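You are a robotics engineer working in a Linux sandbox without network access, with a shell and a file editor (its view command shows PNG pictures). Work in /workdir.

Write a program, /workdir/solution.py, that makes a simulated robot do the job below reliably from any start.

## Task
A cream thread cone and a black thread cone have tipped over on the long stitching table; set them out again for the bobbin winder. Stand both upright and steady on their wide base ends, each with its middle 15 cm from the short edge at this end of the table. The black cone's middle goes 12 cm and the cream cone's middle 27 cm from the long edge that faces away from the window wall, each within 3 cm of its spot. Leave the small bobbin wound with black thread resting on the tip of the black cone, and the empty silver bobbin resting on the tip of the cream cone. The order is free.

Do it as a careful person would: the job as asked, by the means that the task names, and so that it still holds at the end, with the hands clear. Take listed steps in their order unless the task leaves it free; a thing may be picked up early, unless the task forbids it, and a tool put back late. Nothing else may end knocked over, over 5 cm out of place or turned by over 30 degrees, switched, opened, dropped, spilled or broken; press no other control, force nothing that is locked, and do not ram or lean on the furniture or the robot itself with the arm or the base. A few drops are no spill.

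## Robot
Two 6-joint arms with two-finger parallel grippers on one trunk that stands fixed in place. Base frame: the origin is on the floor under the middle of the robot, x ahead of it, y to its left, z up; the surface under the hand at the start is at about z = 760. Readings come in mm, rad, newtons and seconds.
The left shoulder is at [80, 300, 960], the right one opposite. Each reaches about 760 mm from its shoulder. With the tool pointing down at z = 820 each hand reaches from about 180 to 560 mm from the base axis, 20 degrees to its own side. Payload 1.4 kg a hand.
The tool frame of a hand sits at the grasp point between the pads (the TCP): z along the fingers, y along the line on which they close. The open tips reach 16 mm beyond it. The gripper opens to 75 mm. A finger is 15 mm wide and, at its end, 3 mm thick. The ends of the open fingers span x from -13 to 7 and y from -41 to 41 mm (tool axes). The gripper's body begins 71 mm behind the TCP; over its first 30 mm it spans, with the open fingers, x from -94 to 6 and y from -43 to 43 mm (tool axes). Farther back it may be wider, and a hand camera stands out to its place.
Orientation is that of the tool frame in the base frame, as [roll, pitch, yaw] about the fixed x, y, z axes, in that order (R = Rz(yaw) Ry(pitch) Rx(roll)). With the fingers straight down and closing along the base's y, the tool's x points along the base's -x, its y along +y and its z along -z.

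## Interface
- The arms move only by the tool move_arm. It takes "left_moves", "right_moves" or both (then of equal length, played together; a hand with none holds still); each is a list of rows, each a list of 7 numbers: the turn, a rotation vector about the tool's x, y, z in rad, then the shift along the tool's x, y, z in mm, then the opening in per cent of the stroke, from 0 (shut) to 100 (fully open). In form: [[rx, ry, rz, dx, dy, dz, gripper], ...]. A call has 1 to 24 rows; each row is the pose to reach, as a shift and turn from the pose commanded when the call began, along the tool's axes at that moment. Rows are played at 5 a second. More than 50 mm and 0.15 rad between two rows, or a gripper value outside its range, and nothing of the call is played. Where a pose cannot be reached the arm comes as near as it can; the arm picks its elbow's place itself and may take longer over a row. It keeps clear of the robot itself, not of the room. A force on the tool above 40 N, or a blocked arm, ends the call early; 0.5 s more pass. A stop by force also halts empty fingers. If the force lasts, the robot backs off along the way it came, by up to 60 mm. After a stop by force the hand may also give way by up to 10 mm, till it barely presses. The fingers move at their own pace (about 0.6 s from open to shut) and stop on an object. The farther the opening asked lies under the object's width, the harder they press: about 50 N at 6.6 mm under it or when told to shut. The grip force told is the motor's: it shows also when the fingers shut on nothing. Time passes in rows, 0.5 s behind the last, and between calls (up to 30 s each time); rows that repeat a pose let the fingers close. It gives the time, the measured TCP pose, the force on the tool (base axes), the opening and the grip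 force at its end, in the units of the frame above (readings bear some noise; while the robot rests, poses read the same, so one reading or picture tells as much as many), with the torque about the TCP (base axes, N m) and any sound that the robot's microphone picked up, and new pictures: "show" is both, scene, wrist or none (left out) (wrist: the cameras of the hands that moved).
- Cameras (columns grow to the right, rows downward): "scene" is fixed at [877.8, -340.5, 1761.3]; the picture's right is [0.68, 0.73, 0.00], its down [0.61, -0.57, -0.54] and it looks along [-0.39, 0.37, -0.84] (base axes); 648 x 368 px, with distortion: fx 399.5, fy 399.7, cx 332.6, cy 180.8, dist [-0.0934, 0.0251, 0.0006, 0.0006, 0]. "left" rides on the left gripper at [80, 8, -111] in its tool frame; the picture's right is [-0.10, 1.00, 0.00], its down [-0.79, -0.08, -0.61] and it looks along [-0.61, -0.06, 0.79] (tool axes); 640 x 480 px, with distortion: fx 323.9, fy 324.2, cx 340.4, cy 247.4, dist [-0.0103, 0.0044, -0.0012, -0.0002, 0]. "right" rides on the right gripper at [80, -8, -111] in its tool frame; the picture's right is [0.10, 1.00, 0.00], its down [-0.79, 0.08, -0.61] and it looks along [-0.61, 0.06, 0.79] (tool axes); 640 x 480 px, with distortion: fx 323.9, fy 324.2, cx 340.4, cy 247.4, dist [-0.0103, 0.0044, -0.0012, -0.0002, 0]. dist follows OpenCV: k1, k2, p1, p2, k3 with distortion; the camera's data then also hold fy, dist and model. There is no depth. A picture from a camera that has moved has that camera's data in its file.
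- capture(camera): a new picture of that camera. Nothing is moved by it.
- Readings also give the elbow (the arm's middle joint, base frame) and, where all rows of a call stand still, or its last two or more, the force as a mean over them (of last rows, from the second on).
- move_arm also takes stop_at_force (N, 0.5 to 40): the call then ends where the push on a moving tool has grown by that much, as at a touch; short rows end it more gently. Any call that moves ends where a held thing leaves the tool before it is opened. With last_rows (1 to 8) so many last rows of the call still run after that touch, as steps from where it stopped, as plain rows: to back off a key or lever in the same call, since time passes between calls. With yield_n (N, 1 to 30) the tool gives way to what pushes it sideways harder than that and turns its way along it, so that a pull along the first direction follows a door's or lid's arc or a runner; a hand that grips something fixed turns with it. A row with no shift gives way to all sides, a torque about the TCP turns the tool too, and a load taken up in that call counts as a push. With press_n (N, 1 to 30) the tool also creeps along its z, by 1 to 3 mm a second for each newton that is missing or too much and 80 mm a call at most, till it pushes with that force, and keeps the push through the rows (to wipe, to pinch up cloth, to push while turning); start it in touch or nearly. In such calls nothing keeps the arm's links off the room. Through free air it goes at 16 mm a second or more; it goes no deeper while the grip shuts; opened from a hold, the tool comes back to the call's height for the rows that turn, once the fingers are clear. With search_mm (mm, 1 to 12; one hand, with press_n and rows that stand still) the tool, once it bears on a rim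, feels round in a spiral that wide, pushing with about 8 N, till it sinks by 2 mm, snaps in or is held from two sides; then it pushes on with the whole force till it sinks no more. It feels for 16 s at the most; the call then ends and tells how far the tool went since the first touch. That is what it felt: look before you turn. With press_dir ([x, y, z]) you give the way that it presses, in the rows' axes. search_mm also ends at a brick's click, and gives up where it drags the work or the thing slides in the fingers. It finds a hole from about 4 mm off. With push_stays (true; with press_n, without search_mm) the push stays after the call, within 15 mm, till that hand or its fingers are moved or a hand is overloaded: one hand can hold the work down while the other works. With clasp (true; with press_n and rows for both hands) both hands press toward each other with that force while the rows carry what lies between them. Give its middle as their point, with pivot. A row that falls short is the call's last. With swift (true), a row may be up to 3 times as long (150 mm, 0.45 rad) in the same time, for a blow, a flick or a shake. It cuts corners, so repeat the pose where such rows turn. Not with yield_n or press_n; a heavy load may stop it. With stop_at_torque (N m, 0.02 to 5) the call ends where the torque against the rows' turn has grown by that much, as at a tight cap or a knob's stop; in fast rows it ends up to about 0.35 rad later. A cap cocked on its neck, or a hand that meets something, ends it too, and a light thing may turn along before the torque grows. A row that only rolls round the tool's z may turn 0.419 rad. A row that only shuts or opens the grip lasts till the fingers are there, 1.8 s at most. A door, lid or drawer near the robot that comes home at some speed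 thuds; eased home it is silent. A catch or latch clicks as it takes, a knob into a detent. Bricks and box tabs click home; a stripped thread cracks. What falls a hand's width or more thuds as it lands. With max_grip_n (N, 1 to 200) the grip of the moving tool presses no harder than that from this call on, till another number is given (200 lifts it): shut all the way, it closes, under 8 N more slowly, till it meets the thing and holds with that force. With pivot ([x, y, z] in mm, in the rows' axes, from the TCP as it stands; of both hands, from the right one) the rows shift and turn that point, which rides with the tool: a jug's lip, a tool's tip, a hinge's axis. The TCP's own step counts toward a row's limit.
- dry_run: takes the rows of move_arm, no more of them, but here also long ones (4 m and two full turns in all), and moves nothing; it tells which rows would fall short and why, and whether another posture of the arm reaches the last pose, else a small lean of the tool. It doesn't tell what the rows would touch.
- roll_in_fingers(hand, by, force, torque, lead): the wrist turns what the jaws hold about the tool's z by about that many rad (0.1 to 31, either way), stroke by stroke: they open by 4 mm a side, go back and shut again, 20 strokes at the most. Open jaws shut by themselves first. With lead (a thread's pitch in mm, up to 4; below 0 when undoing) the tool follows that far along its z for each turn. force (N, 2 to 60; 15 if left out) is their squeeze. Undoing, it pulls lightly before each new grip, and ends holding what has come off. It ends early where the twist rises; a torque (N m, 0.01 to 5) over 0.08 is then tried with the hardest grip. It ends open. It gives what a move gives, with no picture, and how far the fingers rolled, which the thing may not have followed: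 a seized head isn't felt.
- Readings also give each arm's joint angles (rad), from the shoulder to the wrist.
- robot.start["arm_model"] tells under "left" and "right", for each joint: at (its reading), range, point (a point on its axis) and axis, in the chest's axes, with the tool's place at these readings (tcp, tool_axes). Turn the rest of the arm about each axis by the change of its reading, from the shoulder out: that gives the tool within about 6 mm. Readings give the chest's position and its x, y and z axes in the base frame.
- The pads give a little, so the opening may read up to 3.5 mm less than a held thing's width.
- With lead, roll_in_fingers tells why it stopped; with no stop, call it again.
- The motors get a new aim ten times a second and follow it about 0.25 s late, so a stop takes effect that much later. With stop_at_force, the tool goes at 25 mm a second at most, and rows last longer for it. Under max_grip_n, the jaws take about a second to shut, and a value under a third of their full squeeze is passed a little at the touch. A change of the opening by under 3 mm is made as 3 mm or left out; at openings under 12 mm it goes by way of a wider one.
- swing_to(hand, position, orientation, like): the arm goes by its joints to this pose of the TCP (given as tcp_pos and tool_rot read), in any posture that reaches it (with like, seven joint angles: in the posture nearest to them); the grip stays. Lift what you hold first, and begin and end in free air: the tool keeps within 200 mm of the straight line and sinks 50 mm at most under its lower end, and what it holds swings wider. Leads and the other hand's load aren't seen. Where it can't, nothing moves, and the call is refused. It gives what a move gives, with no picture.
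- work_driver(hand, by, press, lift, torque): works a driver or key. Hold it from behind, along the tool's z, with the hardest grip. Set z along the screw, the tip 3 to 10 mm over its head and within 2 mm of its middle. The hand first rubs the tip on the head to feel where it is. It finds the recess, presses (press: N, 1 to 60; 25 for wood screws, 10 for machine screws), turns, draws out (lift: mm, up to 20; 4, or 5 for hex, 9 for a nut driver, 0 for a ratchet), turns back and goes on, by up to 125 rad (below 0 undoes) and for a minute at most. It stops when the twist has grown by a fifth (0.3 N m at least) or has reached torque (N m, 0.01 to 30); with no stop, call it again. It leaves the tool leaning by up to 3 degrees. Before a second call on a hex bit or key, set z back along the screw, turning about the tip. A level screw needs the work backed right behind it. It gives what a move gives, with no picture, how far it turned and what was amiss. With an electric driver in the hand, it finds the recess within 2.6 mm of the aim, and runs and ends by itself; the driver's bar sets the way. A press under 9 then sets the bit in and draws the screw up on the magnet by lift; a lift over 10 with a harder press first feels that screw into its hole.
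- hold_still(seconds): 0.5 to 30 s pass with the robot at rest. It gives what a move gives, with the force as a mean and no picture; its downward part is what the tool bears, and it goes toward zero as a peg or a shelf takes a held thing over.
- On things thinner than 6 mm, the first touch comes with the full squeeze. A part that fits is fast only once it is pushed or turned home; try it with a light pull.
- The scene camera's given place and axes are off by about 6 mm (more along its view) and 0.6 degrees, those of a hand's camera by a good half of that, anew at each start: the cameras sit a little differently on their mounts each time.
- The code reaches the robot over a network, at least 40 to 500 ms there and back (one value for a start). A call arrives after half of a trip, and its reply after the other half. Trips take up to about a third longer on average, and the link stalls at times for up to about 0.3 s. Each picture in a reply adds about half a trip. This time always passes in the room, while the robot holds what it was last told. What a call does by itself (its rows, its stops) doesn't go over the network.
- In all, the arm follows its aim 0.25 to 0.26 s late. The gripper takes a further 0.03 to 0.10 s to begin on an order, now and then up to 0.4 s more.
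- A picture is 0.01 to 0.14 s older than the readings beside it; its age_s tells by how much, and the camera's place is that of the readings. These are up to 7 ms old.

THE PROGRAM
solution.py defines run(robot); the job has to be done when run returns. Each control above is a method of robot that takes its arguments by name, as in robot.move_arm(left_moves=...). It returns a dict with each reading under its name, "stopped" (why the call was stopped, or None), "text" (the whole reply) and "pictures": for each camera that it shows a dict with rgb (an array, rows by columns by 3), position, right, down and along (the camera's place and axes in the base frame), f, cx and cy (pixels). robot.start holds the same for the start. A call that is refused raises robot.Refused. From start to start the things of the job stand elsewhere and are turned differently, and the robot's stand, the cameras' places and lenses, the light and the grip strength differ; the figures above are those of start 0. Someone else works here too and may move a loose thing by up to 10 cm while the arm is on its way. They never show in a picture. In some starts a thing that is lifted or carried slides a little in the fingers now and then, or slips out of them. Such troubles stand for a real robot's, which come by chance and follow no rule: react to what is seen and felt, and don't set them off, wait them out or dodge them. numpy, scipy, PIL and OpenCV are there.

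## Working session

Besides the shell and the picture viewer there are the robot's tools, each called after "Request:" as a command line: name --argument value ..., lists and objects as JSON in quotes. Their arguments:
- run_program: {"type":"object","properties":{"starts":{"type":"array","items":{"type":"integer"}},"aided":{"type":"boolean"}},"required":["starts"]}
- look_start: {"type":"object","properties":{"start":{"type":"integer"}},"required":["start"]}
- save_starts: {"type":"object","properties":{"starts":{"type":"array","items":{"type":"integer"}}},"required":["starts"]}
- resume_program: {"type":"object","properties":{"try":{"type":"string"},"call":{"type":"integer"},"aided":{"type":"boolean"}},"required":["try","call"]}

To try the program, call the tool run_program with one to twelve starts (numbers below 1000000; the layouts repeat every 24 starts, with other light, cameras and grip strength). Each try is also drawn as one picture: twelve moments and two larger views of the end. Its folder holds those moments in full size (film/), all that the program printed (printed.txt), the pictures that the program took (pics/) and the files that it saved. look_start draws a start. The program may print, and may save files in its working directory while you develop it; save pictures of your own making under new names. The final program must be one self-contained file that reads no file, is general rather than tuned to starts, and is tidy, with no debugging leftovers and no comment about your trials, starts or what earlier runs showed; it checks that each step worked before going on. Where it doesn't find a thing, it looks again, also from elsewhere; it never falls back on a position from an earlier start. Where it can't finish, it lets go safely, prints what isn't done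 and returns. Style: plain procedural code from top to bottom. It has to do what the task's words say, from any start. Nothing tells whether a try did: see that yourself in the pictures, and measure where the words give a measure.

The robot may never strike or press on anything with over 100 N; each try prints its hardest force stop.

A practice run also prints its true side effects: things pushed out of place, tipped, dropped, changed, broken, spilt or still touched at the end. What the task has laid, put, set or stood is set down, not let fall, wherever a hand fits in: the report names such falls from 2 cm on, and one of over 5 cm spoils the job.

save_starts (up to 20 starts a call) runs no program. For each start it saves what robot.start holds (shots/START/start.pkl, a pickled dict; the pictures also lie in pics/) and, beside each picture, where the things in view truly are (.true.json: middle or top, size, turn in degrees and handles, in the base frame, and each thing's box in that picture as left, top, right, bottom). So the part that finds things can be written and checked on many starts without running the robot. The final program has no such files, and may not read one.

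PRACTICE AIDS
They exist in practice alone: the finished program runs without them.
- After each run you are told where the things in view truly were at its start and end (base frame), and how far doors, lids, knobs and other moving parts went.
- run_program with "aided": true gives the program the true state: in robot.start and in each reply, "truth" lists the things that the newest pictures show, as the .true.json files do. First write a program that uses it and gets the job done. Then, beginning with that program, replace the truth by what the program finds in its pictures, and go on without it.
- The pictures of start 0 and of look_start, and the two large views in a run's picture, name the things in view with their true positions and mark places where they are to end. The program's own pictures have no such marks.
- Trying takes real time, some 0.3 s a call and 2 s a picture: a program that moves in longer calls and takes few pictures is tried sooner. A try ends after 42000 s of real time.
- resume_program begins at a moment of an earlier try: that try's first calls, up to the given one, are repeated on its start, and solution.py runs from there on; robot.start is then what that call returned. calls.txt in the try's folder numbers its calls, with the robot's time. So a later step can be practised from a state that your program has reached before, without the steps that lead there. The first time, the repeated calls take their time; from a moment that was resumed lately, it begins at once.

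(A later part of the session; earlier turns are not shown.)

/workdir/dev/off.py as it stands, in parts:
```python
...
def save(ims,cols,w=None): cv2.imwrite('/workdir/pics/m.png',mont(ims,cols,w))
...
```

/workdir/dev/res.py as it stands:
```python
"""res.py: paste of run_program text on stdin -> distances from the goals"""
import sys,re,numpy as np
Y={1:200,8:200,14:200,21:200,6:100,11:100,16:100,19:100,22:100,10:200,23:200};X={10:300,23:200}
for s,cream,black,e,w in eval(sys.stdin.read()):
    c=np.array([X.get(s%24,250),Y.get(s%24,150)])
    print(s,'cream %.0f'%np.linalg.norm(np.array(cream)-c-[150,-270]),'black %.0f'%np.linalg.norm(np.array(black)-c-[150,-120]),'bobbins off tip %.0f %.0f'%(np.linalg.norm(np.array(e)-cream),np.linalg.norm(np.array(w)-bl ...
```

View /workdir/pics/end043.png

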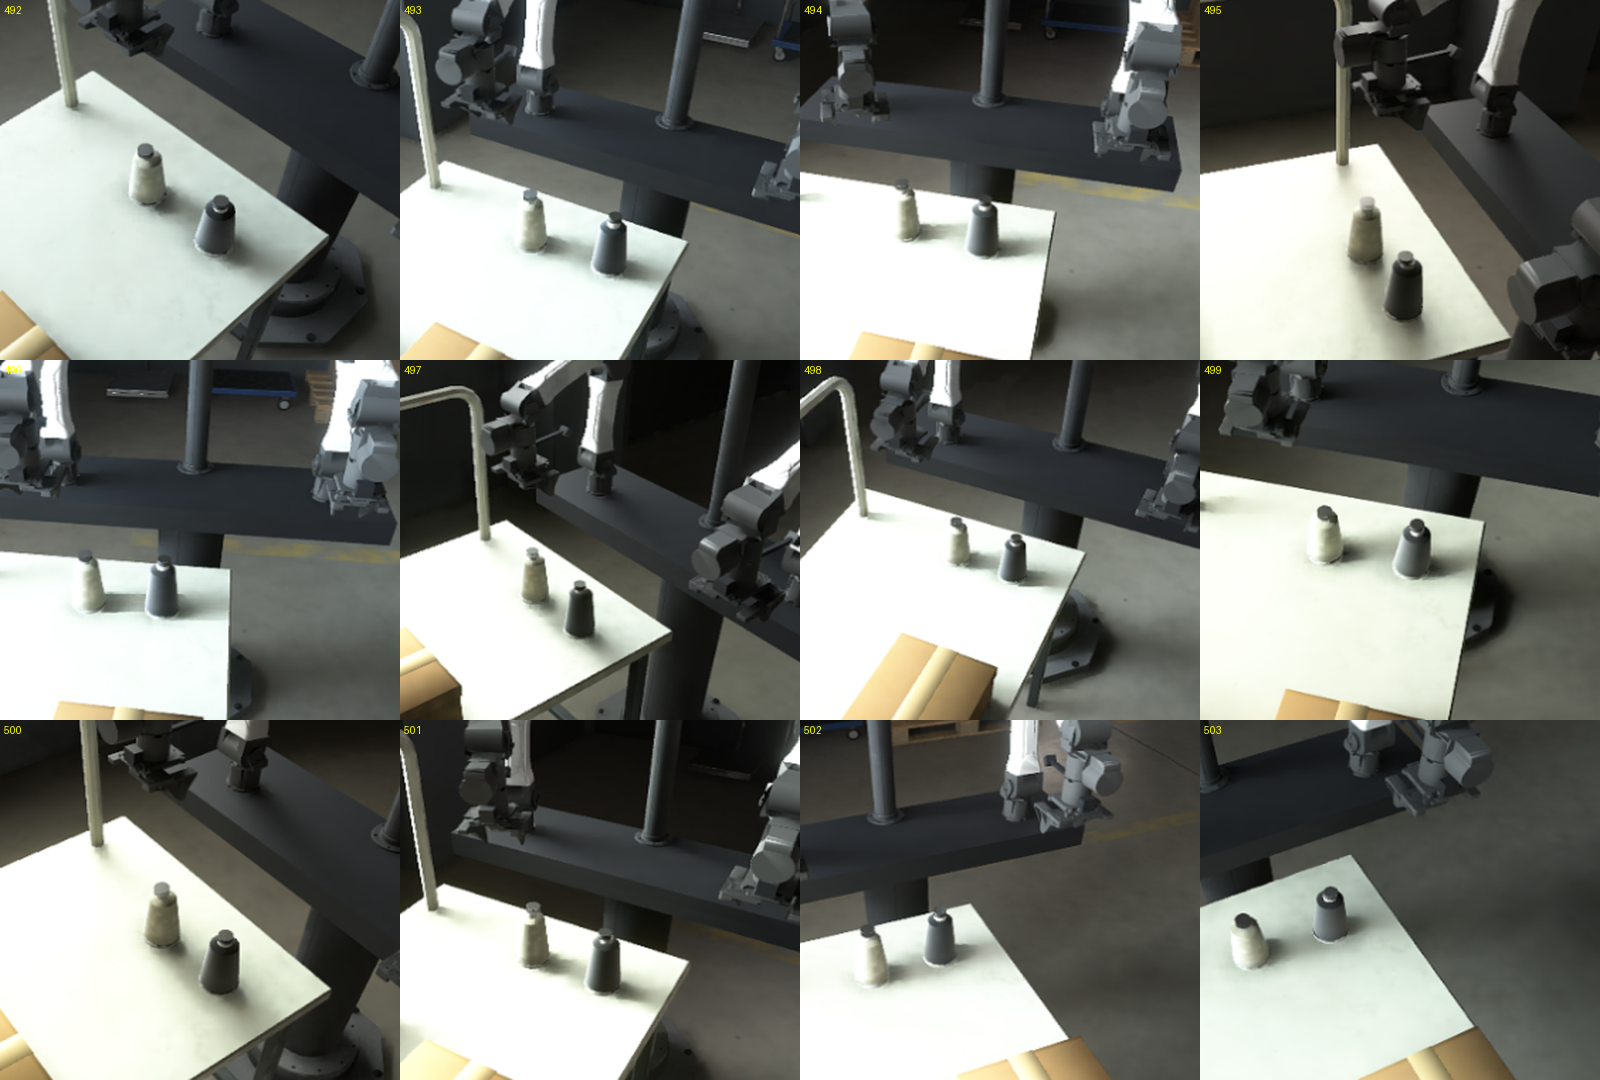

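Request:
run_program --starts '[504,505,506,507,508,509,510,511,512,513,514,515]'

```text
start 504: the program ran to its end; ended at 628 s after 370 calls; force stops 0; side effects: none; picture: runs/044_start504/film.png
truly, at the start (base frame, mm): thread cone middle [633.0, -50.0, 787.0], turned -90.0 degrees; thread cone middle [634.0, 65.0, 787.0], turned -90.0 degrees; empty bobbin middle [517.0, -350.0, 766.0], turned -13.0 degrees; bobbin middle [395.0, -58.0, 765.0], turned 120.0 degrees
truly, at the end (base frame, mm): thread cone middle [403.0, -125.0, 822.0], turned 150.0 degrees; thread cone middle [391.0, 31.0, 822.0], turned 10.0 degrees; empty bobbin middle [404.0, -123.0, 891.0], turned -91.0 degrees; bobbin middle [390.0, 31.0, 890.0], turned 126.0 degrees
Setback: the cream cone is not where it was.
Setback: the black cone stands 78 mm off its spot.
Setback: the black cone stands 20 mm off its spot.

start 505: the program ran to its end; ended at 399 s after 269 calls; force stops 0; side effects: none; picture: runs/044_start505/film.png
truly, at the start (base frame, mm): thread cone middle [633.0, 0.0, 787.0], turned -90.0 degrees; thread cone middle [634.0, 115.0, 787.0], turned -90.0 degrees; empty bobbin middle [658.0, -236.0, 766.0], turned -26.0 degrees; bobbin middle [583.0, 73.0, 765.0], turned 96.0 degrees
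truly, at the end (base frame, mm): thread cone middle [402.0, -64.0, 822.0], turned -130.0 degrees; thread cone middle [412.0, 74.0, 822.0], turned -15.0 degrees; empty bobbin middle [403.0, -62.0, 891.0], turned 78.0 degrees; bobbin middle [412.0, 75.0, 890.0], turned 127.0 degrees
Setback: the empty bobbin is not where it was.

start 506: the program ran to its end; ended at 509 s after 275 calls; force stops 0; side effects: none; picture: runs/044_start506/film.png
truly, at the start (base frame, mm): thread cone middle [633.0, -50.0, 787.0], turned -90.0 degrees; thread cone middle [634.0, 65.0, 787.0], turned -90.0 degrees; empty bobbin middle [290.0, -307.0, 766.0], turned -96.0 degrees; bobbin middle [330.0, -45.0, 765.0], turned -3.0 degrees; thread cone middle [657.0, -290.0, 822.0], turned 29.0 degrees; thread cone middle [737.0, -290.0, 822.0], turned 12.0 degrees
truly, at the end (base frame, mm): thread cone middle [399.0, -125.0, 822.0], turned -138.0 degrees; thread cone middle [399.0, 31.0, 822.0], turned -16.0 degrees; empty bobbin middle [400.0, -124.0, 891.0], turned -143.0 degrees; bobbin middle [399.0, 33.0, 890.0], turned -17.0 degrees; thread cone middle [657.0, -290.0, 822.0], turned 29.0 degrees
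Setback: the empty bobbin is not where it was.

start 507: the program ran to its end; ended at 340 s after 198 calls; force stops 0; side effects: none; picture: runs/044_start507/film.png
truly, at the start (base frame, mm): thread cone middle [633.0, -50.0, 787.0], turned -90.0 degrees; thread cone middle [634.0, 65.0, 787.0], turned -90.0 degrees; empty bobbin middle [519.0, -267.0, 766.0], turned -122.0 degrees; bobbin middle [280.0, 125.0, 765.0], turned -97.0 degrees; thread cone middle [744.0, -290.0, 822.0], turned 29.0 degrees; thread cone middle [824.0, -290.0, 822.0], turned 12.0 degrees
truly, at the end (base frame, mm): thread cone middle [397.0, -128.0, 822.0], turned -131.0 degrees; thread cone middle [394.0, 35.0, 822.0], turned -23.0 degrees; empty bobbin middle [397.0, -128.0, 891.0], turned -129.0 degrees; bobbin middle [395.0, 36.0, 890.0], turned -154.0 degrees

start 508: the program ran to its end; ended at 374 s after 229 calls; force stops 0; side effects: none; picture: runs/044_start508/film.png
truly, at the start (base frame, mm): thread cone middle [633.0, -50.0, 787.0], turned -90.0 degrees; thread cone middle [634.0, 65.0, 787.0], turned -90.0 degrees; empty bobbin middle [629.0, -115.0, 766.0], turned -167.0 degrees; bobbin middle [607.0, 28.0, 765.0], turned -9.0 degrees
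truly, at the end (base frame, mm): thread cone middle [405.0, -121.0, 822.0], turned -129.0 degrees; third stitching row table top top [2450.0, -150.0, 760.0], turned -180.0 degrees; thread cone middle [389.0, 31.0, 822.0], turned -26.0 degrees; empty bobbin middle [407.0, -121.0, 891.0], turned 167.0 degrees; bobbin middle [390.0, 30.0, 890.0], turned 14.0 degrees
Setback: the wound bobbin is not where it was.

start 509: the program ran to its end; ended at 338 s after 242 calls; force stops 0; side effects: none; picture: runs/044_start509/film.png
truly, at the start (base frame, mm): thread cone middle [633.0, -50.0, 787.0], turned -90.0 degrees; thread cone middle [629.0, 69.0, 787.0], turned -91.0 degrees; empty bobbin middle [672.0, -270.0, 766.0], turned -121.0 degrees; bobbin middle [398.0, -40.0, 765.0], turned -146.0 degrees
truly, at the end (base frame, mm): thread cone middle [411.0, -121.0, 822.0], turned -139.0 degrees; thread cone middle [396.0, 30.0, 822.0], turned -12.0 degrees; empty bobbin middle [410.0, -121.0, 891.0], turned -128.0 degrees; bobbin middle [397.0, 30.0, 890.0], turned -173.0 degrees
Setback: the empty bobbin is not where it was.

start 510: the program ran to its end; ended at 509 s after 313 calls; force stops 0; side effects: none; picture: runs/044_start510/film.png
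truly, at the start (base frame, mm): thread cone middle [633.0, -100.0, 787.0], turned -90.0 degrees; thread cone middle [634.0, 15.0, 787.0], turned -90.0 degrees; empty bobbin middle [579.0, -157.0, 766.0], turned 174.0 degrees; bobbin middle [404.0, -97.0, 765.0], turned -66.0 degrees; thread cone middle [817.0, -340.0, 822.0], turned 29.0 degrees
truly, at the end (base frame, mm): thread cone middle [391.0, -166.0, 822.0], turned -135.0 degrees; thread cone middle [400.0, -10.0, 822.0], turned -21.0 degrees; empty bobbin middle [393.0, -165.0, 891.0], turned -178.0 degrees; bobbin middle [402.0, -9.0, 890.0], turned -97.0 degrees
Setback: the black cone is not where it was.
Setback: the black cone is not where it was.
Setback: the black cone is not where it was.
Setback: the black cone is not where it was.
Setback: the black cone is not where it was.

start 511: the program ran to its end; ended at 352 s after 233 calls; force stops 0; side effects: none; picture: runs/044_start511/film.png
truly, at the start (base frame, mm): thread cone middle [633.0, -50.0, 787.0], turned -90.0 degrees; thread cone middle [634.0, 65.0, 787.0], turned -90.0 degrees; empty bobbin middle [477.0, -228.0, 766.0], turned 137.0 degrees; bobbin middle [423.0, 106.0, 765.0], turned -146.0 degrees; thread cone middle [703.0, -290.0, 822.0], turned 29.0 degrees; thread cone middle [783.0, -290.0, 822.0], turned 12.0 degrees
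truly, at the end (base frame, mm): thread cone middle [396.0, -124.0, 822.0], turned -135.0 degrees; thread cone middle [403.0, 30.0, 822.0], turned -19.0 degrees; empty bobbin middle [398.0, -125.0, 891.0], turned 130.0 degrees; bobbin middle [404.0, 31.0, 890.0], turned -124.0 degrees

start 512: the program ran to its end; ended at 405 s after 236 calls; force stops 0; side effects: none; picture: runs/044_start512/film.png
truly, at the start (base frame, mm): thread cone middle [633.0, 0.0, 787.0], turned -90.0 degrees; thread cone middle [634.0, 115.0, 787.0], turned -90.0 degrees; empty bobbin middle [406.0, -239.0, 766.0], turned 70.0 degrees; bobbin middle [319.0, -9.0, 765.0], turned 68.0 degrees; thread cone middle [670.0, -240.0, 822.0], turned 29.0 degrees; thread cone middle [750.0, -240.0, 822.0], turned 12.0 degrees
truly, at the end (base frame, mm): thread cone middle [403.0, -68.0, 822.0], turned -130.0 degrees; thread cone middle [415.0, 78.0, 822.0], turned -18.0 degrees; empty bobbin middle [406.0, -68.0, 891.0], turned 61.0 degrees; bobbin middle [415.0, 76.0, 890.0], turned 43.0 degrees; thread cone middle [670.0, -240.0, 822.0], turned 29.0 degrees

start 513: the program ran to its end; ended at 394 s after 268 calls; force stops 0; side effects: none; picture: runs/044_start513/film.png
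truly, at the start (base frame, mm): thread cone middle [621.0, -9.0, 786.0], turned 124.0 degrees; thread cone middle [634.0, 67.0, 786.0], turned -90.0 degrees; empty bobbin middle [682.0, -76.0, 766.0], turned -52.0 degrees; bobbin middle [531.0, -12.0, 765.0], turned -51.0 degrees
truly, at the end (base frame, mm): thread cone middle [405.0, -121.0, 822.0], turned -53.0 degrees; thread cone middle [394.0, 36.0, 822.0], turned -23.0 degrees; empty bobbin middle [405.0, -121.0, 891.0], turned -46.0 degrees; bobbin middle [397.0, 37.0, 890.0], turned -75.0 degrees
Setback: the empty bobbin is not where it was.

start 514: the program ran to its end; ended at 301 s after 206 calls; force stops 0; side effects: none; picture: runs/044_start514/film.png
truly, at the start (base frame, mm): thread cone middle [683.0, 0.0, 787.0], turned -90.0 degrees; thread cone middle [684.0, 115.0, 787.0], turned -90.0 degrees; empty bobbin middle [623.0, -82.0, 766.0], turned -25.0 degrees; bobbin middle [514.0, 167.0, 765.0], turned 100.0 degrees
truly, at the end (base frame, mm): thread cone middle [446.0, -78.0, 822.0], turned 112.0 degrees; thread cone middle [452.0, 76.0, 822.0], turned -4.0 degrees; empty bobbin middle [447.0, -77.0, 891.0], turned -51.0 degrees; bobbin middle [452.0, 75.0, 890.0], turned 90.0 degrees

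start 515: the program ran to its end; ended at 385 s after 299 calls; force stops 0; side effects: none; picture: runs/044_start515/film.png
truly, at the start (base frame, mm): thread cone middle [633.0, -100.0, 787.0], turned -90.0 degrees; thread cone middle [634.0, 15.0, 787.0], turned -90.0 degrees; empty bobbin middle [478.0, -255.0, 766.0], turned 98.0 degrees; bobbin middle [273.0, 70.0, 765.0], turned -109.0 degrees; thread cone middle [742.0, -340.0, 822.0], turned 29.0 degrees; thread cone middle [822.0, -340.0, 822.0], turned 12.0 degrees
truly, at the end (base frame, mm): thread cone middle [395.0, -166.0, 822.0], turned -165.0 degrees; thread cone middle [408.0, -24.0, 822.0], turned -134.0 degrees; empty bobbin middle [397.0, -166.0, 891.0], turned 68.0 degrees; bobbin middle [407.0, -24.0, 890.0], turned 180.0 degrees
Setback: the right arm stopped: stopped in row 21 (right hand): the held thing left the tool; the commanded pose is now the measured one.
Setback: the cream cone stands 19 mm off its spot.
```

```bash
cd /workdir/dev; python3 res.py <<'E'
[(504,(403,-125),(391,31),(404,-123),(390,31)),
(505,(402,-64),(412,74),(403,-62),(412,75)),
(506,(399,-125),(399,31),(400,-124),(399,33)),
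(507,(397,-128),(394,35),(397,-128),(395,36)),
(508,(405,-121),(389,31),(407,-121),(390,30)),
(509,(411,-121),(396,30),(410,-121),(397,30)),
(510,(391,-166),(400,-10),(393,-165),(402,-9)),
(511,(396,-124),(403,30),(398,-125),(404,31)),
(512,(403,-68),(415,78),(406,-68),(415,76)),
(513,(405,-121),(394,36),(405,-121),(397,37)),
(514,(446,-78),(452,76),(447,-77),(452,75)),
(515,(395,-166),(408,-24),(397,-166),(407,-24))]
E
python3 - <<'E'
import glob
from PIL import Image, ImageDraw
ims=[]
for s in range(504,516):
    f=sorted(glob.glob(f'/workdir/runs/044_start{s}/film/*.png'))[-1]
    im=Image.open(f).convert('RGB'); w,h=im.size
    c=im.crop((int(w*.30),int(h*.12),int(w*.80),int(h*.92))).resize((400,360),Image.LANCZOS)
    ImageDraw.Draw(c).text((4,4),str(s),fill=(255,255,0)); ims.append(c)
m=Image.new('RGB',(1600,1080))
for i,c in enumerate(ims): m.paste(c,(i%4*400,i//4*360))
m.save('/workdir/pics/end044.png')
E
```

```text
504 cream 6 black 9 bobbins off tip 2 1
505 cream 6 black 13 bobbins off tip 2 1
506 cream 5 black 1 bobbins off tip 1 2
507 cream 9 black 8 bobbins off tip 0 1
508 cream 5 black 11 bobbins off tip 2 1
509 cream 11 black 4 bobbins off tip 1 1
510 cream 10 black 10 bobbins off tip 2 2
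511 cream 6 black 3 bobbins off tip 2 1
512 cream 4 black 15 bobbins off tip 3 2
513 cream 5 black 8 bobbins off tip 0 3
514 cream 9 black 4 bobbins off tip 1 1
515 cream 6 black 9 bobbins off tip 2 1
```

View /workdir/pics/end044.png

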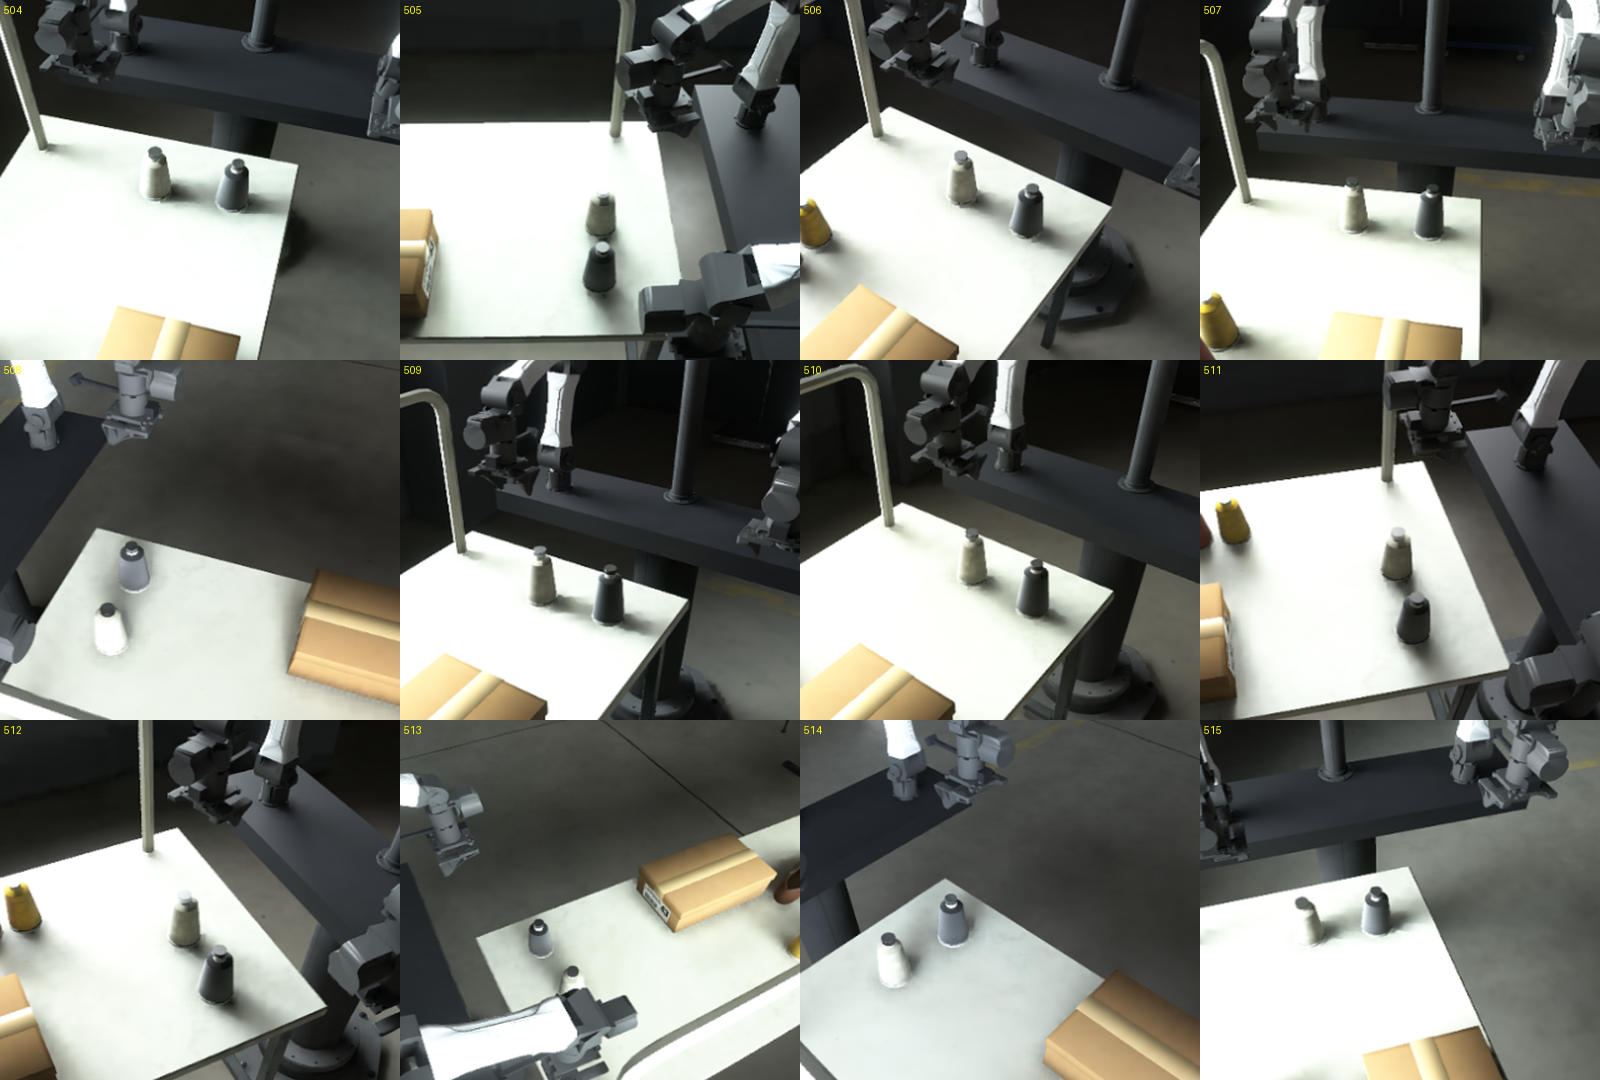

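View /workdir/runs/044_start510/film.png

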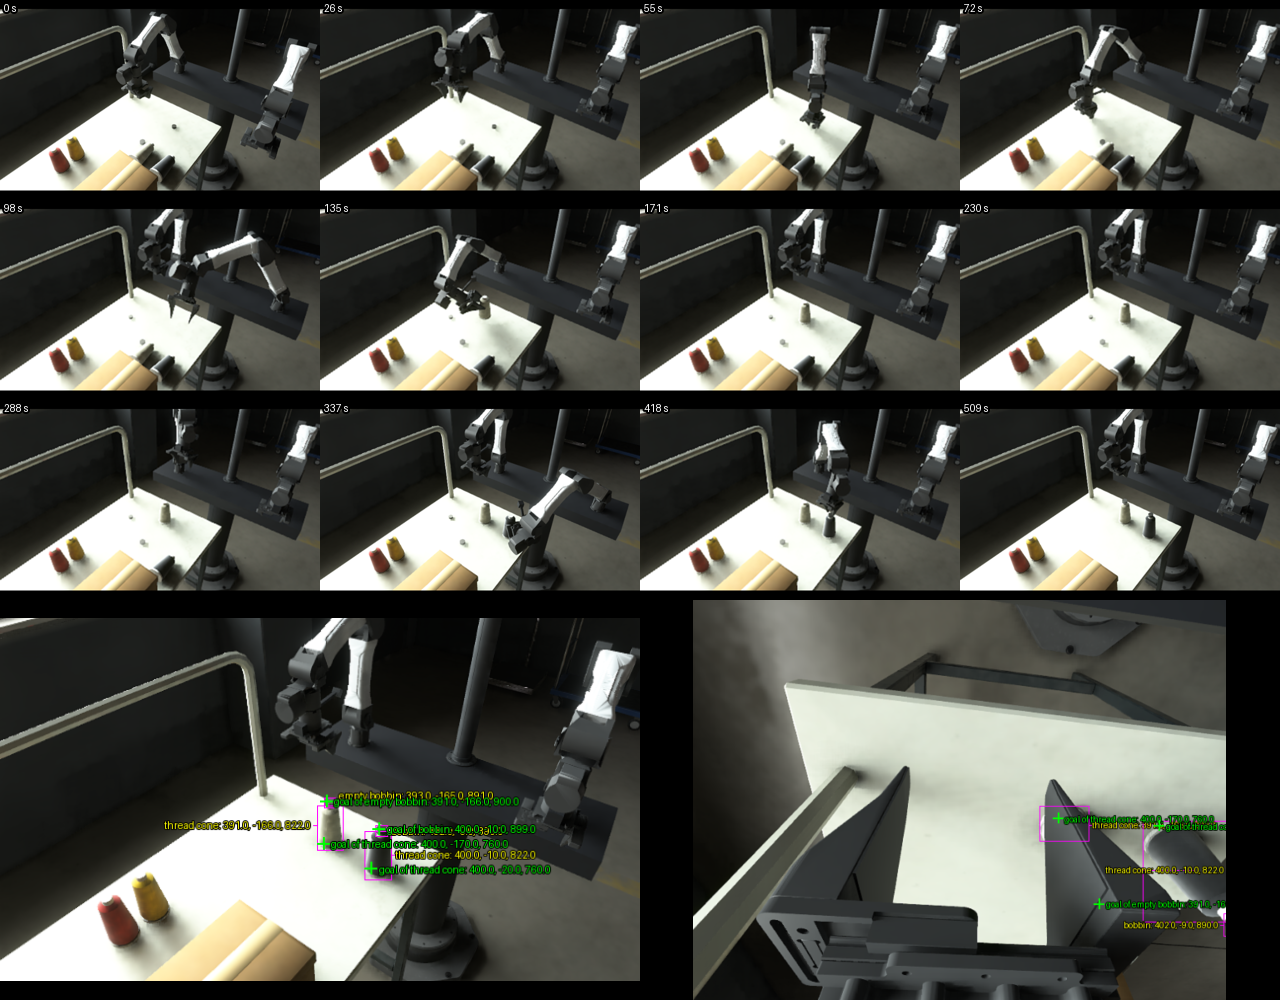

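View /workdir/runs/044_start504/film.png

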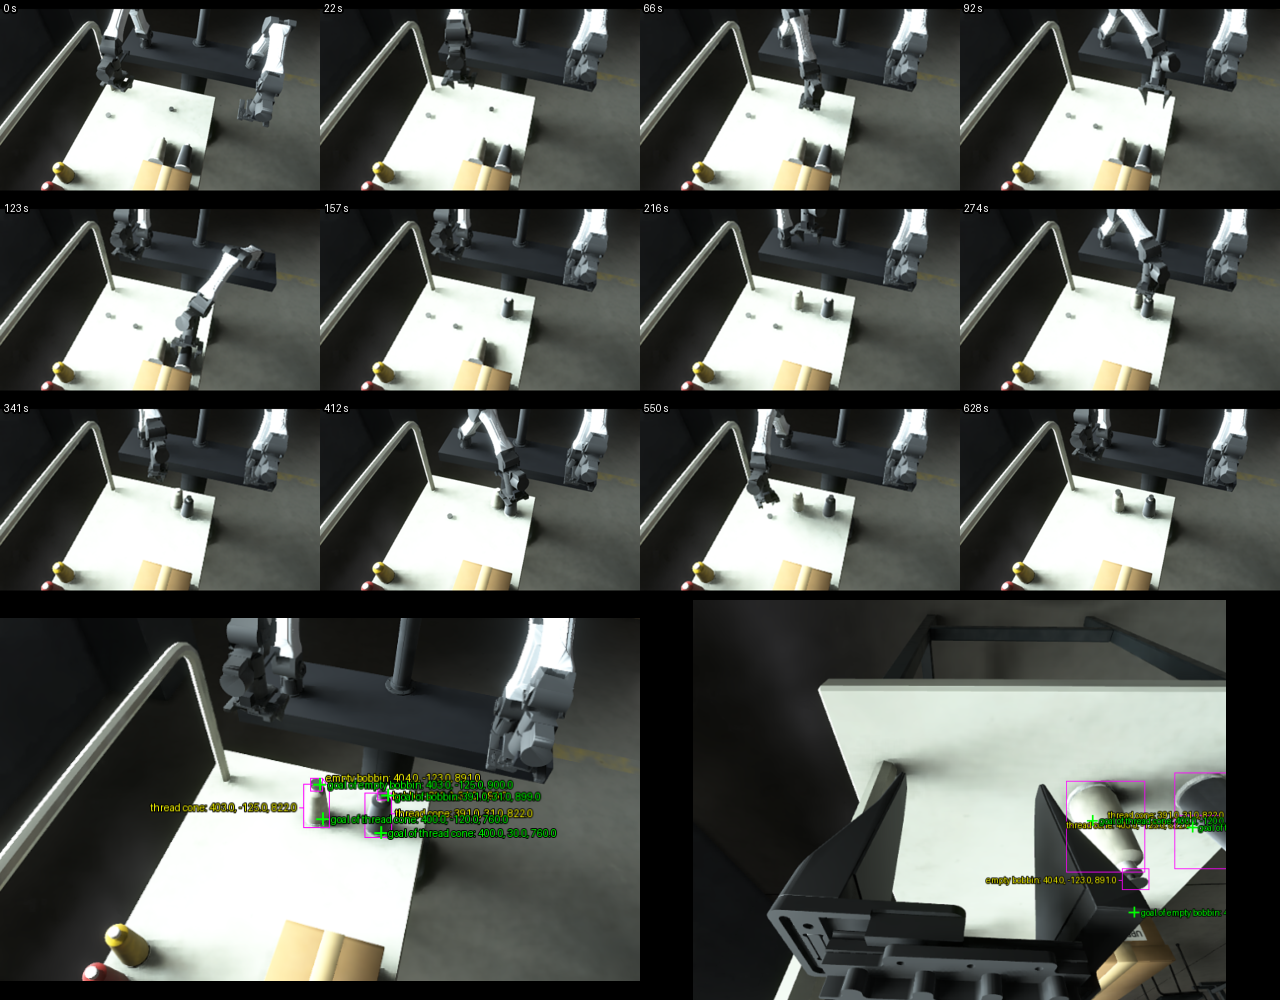

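View /workdir/runs/044_start515/film.png

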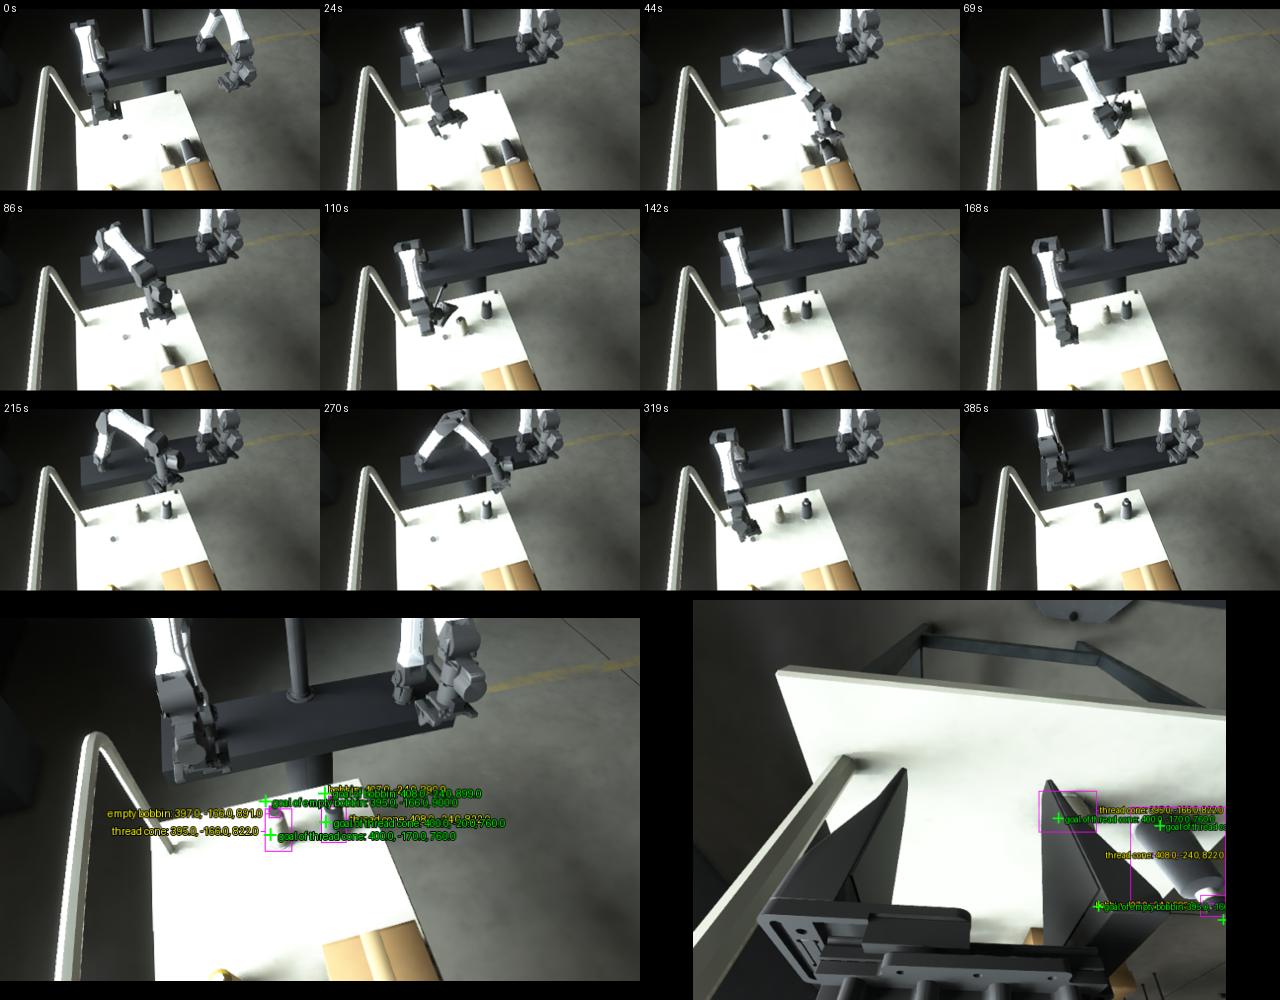

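```bash
cd /workdir && ls runs/044_start510/pics | grep -v json | tr '\n' ' ' | head -c 3000; echo; awk '$2>85 && $2<330' runs/044_start510/calls.txt | tr '\n' ';' | head -c 5000
```

```text
000_left.png 000_right.png 000_scene.png 004_scene.png 006_right.png 007_right.png 010_right.png 011_right.png 014_right.png 015_right.png 018_right.png 019_right.png 022_right.png 023_right.png 025_right.png 026_right.png 030_right.png 031_right.png 037_right.png 038_right.png 043_right.png 044_right.png 047_right.png 048_right.png 060_left.png 061_left.png 064_left.png 065_left.png 069_left.png 070_left.png 074_right.png 075_right.png 078_right.png 079_right.png 081_right.png 082_right.png 084_right.png 085_right.png 090_right.png 091_right.png 094_right.png 095_right.png 098_scene.png 102_right.png 103_right.png 107_right.png 108_right.png 112_left.png 113_left.png 117_right.png 118_right.png 120_right.png 121_right.png 124_right.png 125_right.png 129_left.png 130_left.png 135_right.png 136_right.png 138_right.png 139_right.png 141_right.png 142_right.png 146_left.png 147_left.png 152_right.png 153_right.png 155_right.png 156_right.png 159_right.png 160_right.png 164_left.png 165_left.png 168_right.png 169_right.png 172_right.png 173_right.png 175_right.png 176_right.png 180_left.png 181_left.png 183_left.png 184_left.png 186_left.png 187_left.png 189_left.png 190_left.png 195_left.png 196_left.png 199_left.png 200_left.png 203_scene.png 207_left.png 208_left.png 211_right.png 212_right.png 215_right.png 216_right.png 218_right.png 219_right.png 221_right.png 222_right.png 225_right.png 226_right.png 232_right.png 233_right.png 237_right.png 238_right.png 241_right.png 242_right.png 243_right.png 244_right.png 246_right.png 248_right.png 252_right.png 253_right.png 262_right.png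 263_right.png 268_right.png 269_right.png 275_right.png 276_right.png 278_right.png 279_right.png 281_right.png 282_right.png 284_right.png 285_right.png 290_right.png 291_right.png 295_right.png 296_right.png 300_right.png 301_right.png 303_right.png 304_right.png 305_right.png 306_right.png 308_right.png 309_right.png 311_right.png 318_right.png 319_right.png 324_right.png 325_right.png 330_right.png 331_right.png 336_right.png 337_right.png 340_right.png 341_right.png 343_right.png 344_right.png 346_right.png 347_right.png 349_right.png 350_right.png 
47 85.2 s move_arm;48 85.3 s capture;49 85.5 s capture;50 91.4 s move_arm;51 91.5 s capture;52 91.7 s capture;53 95.1 s move_arm;54 98.0 s move_arm;55 98.1 s capture;56 98.3 s capture;57 106.8 s move_arm;58 111.8 s move_arm;59 111.9 s capture;60 112.1 s capture;61 118.1 s move_arm;62 118.2 s capture;63 118.4 s capture;64 121.1 s move_arm;65 121.2 s capture;66 121.4 s capture;67 123.5 s move_arm;68 123.7 s capture;69 123.8 s capture;70 125.0 s move_arm;71 126.8 s move_arm;72 129.0 s move_arm;73 129.2 s capture;74 129.4 s capture;75 135.1 s move_arm;76 135.2 s capture;77 135.4 s capture;78 138.3 s move_arm;79 139.2 s move_arm;80 139.3 s capture;81 140.6 s move_arm;82 141.8 s move_arm;83 144.5 s move_arm;84 144.6 s capture;85 144.8 s capture;86 148.8 s move_arm;87 152.2 s move_arm;88 152.3 s capture;89 152.5 s capture;90 156.6 s move_arm;91 161.8 s move_arm;92 162.0 s capture;93 162.2 s capture;94 170.9 s move_arm;95 174.2 s move_arm;96 174.3 s capture;97 174.5 s capture;98 178.1 s move_arm;99 178.2 s capture;100 178.4 s capture;101 183.9 s move_arm;102 184.1 s capture;103 184.2 s capture;104 192.7 s move_arm;105 197.7 s move_arm;106 197.8 s capture;107 198.0 s capture;108 202.4 s move_arm;109 207.4 s move_arm;110 210.9 s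 move_arm;111 211.0 s capture;112 211.2 s capture;113 215.0 s move_arm;114 215.2 s capture;115 215.4 s capture;116 220.9 s move_arm;117 221.0 s capture;118 221.2 s capture;119 230.1 s move_arm;120 235.1 s move_arm;121 235.2 s capture;122 235.4 s capture;123 239.8 s move_arm;124 244.9 s move_arm;125 248.3 s move_arm;126 248.4 s capture;127 248.6 s capture;128 252.2 s move_arm;129 252.3 s capture;130 252.5 s capture;131 258.0 s move_arm;132 258.2 s capture;133 258.4 s capture;134 266.6 s move_arm;135 271.6 s move_arm;136 271.8 s capture;137 271.9 s capture;138 280.5 s move_arm;139 283.9 s move_arm;140 284.1 s capture;141 284.2 s capture;142 287.8 s move_arm;143 287.9 s capture;144 288.1 s capture;145 293.6 s move_arm;146 293.7 s capture;147 293.9 s capture;148 302.3 s move_arm;149 307.3 s move_arm;150 307.4 s capture;151 307.6 s capture;152 313.4 s move_arm;153 313.5 s capture;154 313.7 s capture;155 316.3 s move_arm;156 316.4 s capture;157 316.6 s capture;158 319.2 s move_arm;159 319.3 s capture;160 319.5 s capture;161 320.9 s move_arm;162 322.8 s move_arm;163 325.0 s move_arm;164 325.1 s capture;165 325.3 s capture;166 329.3 s move_arm;
```

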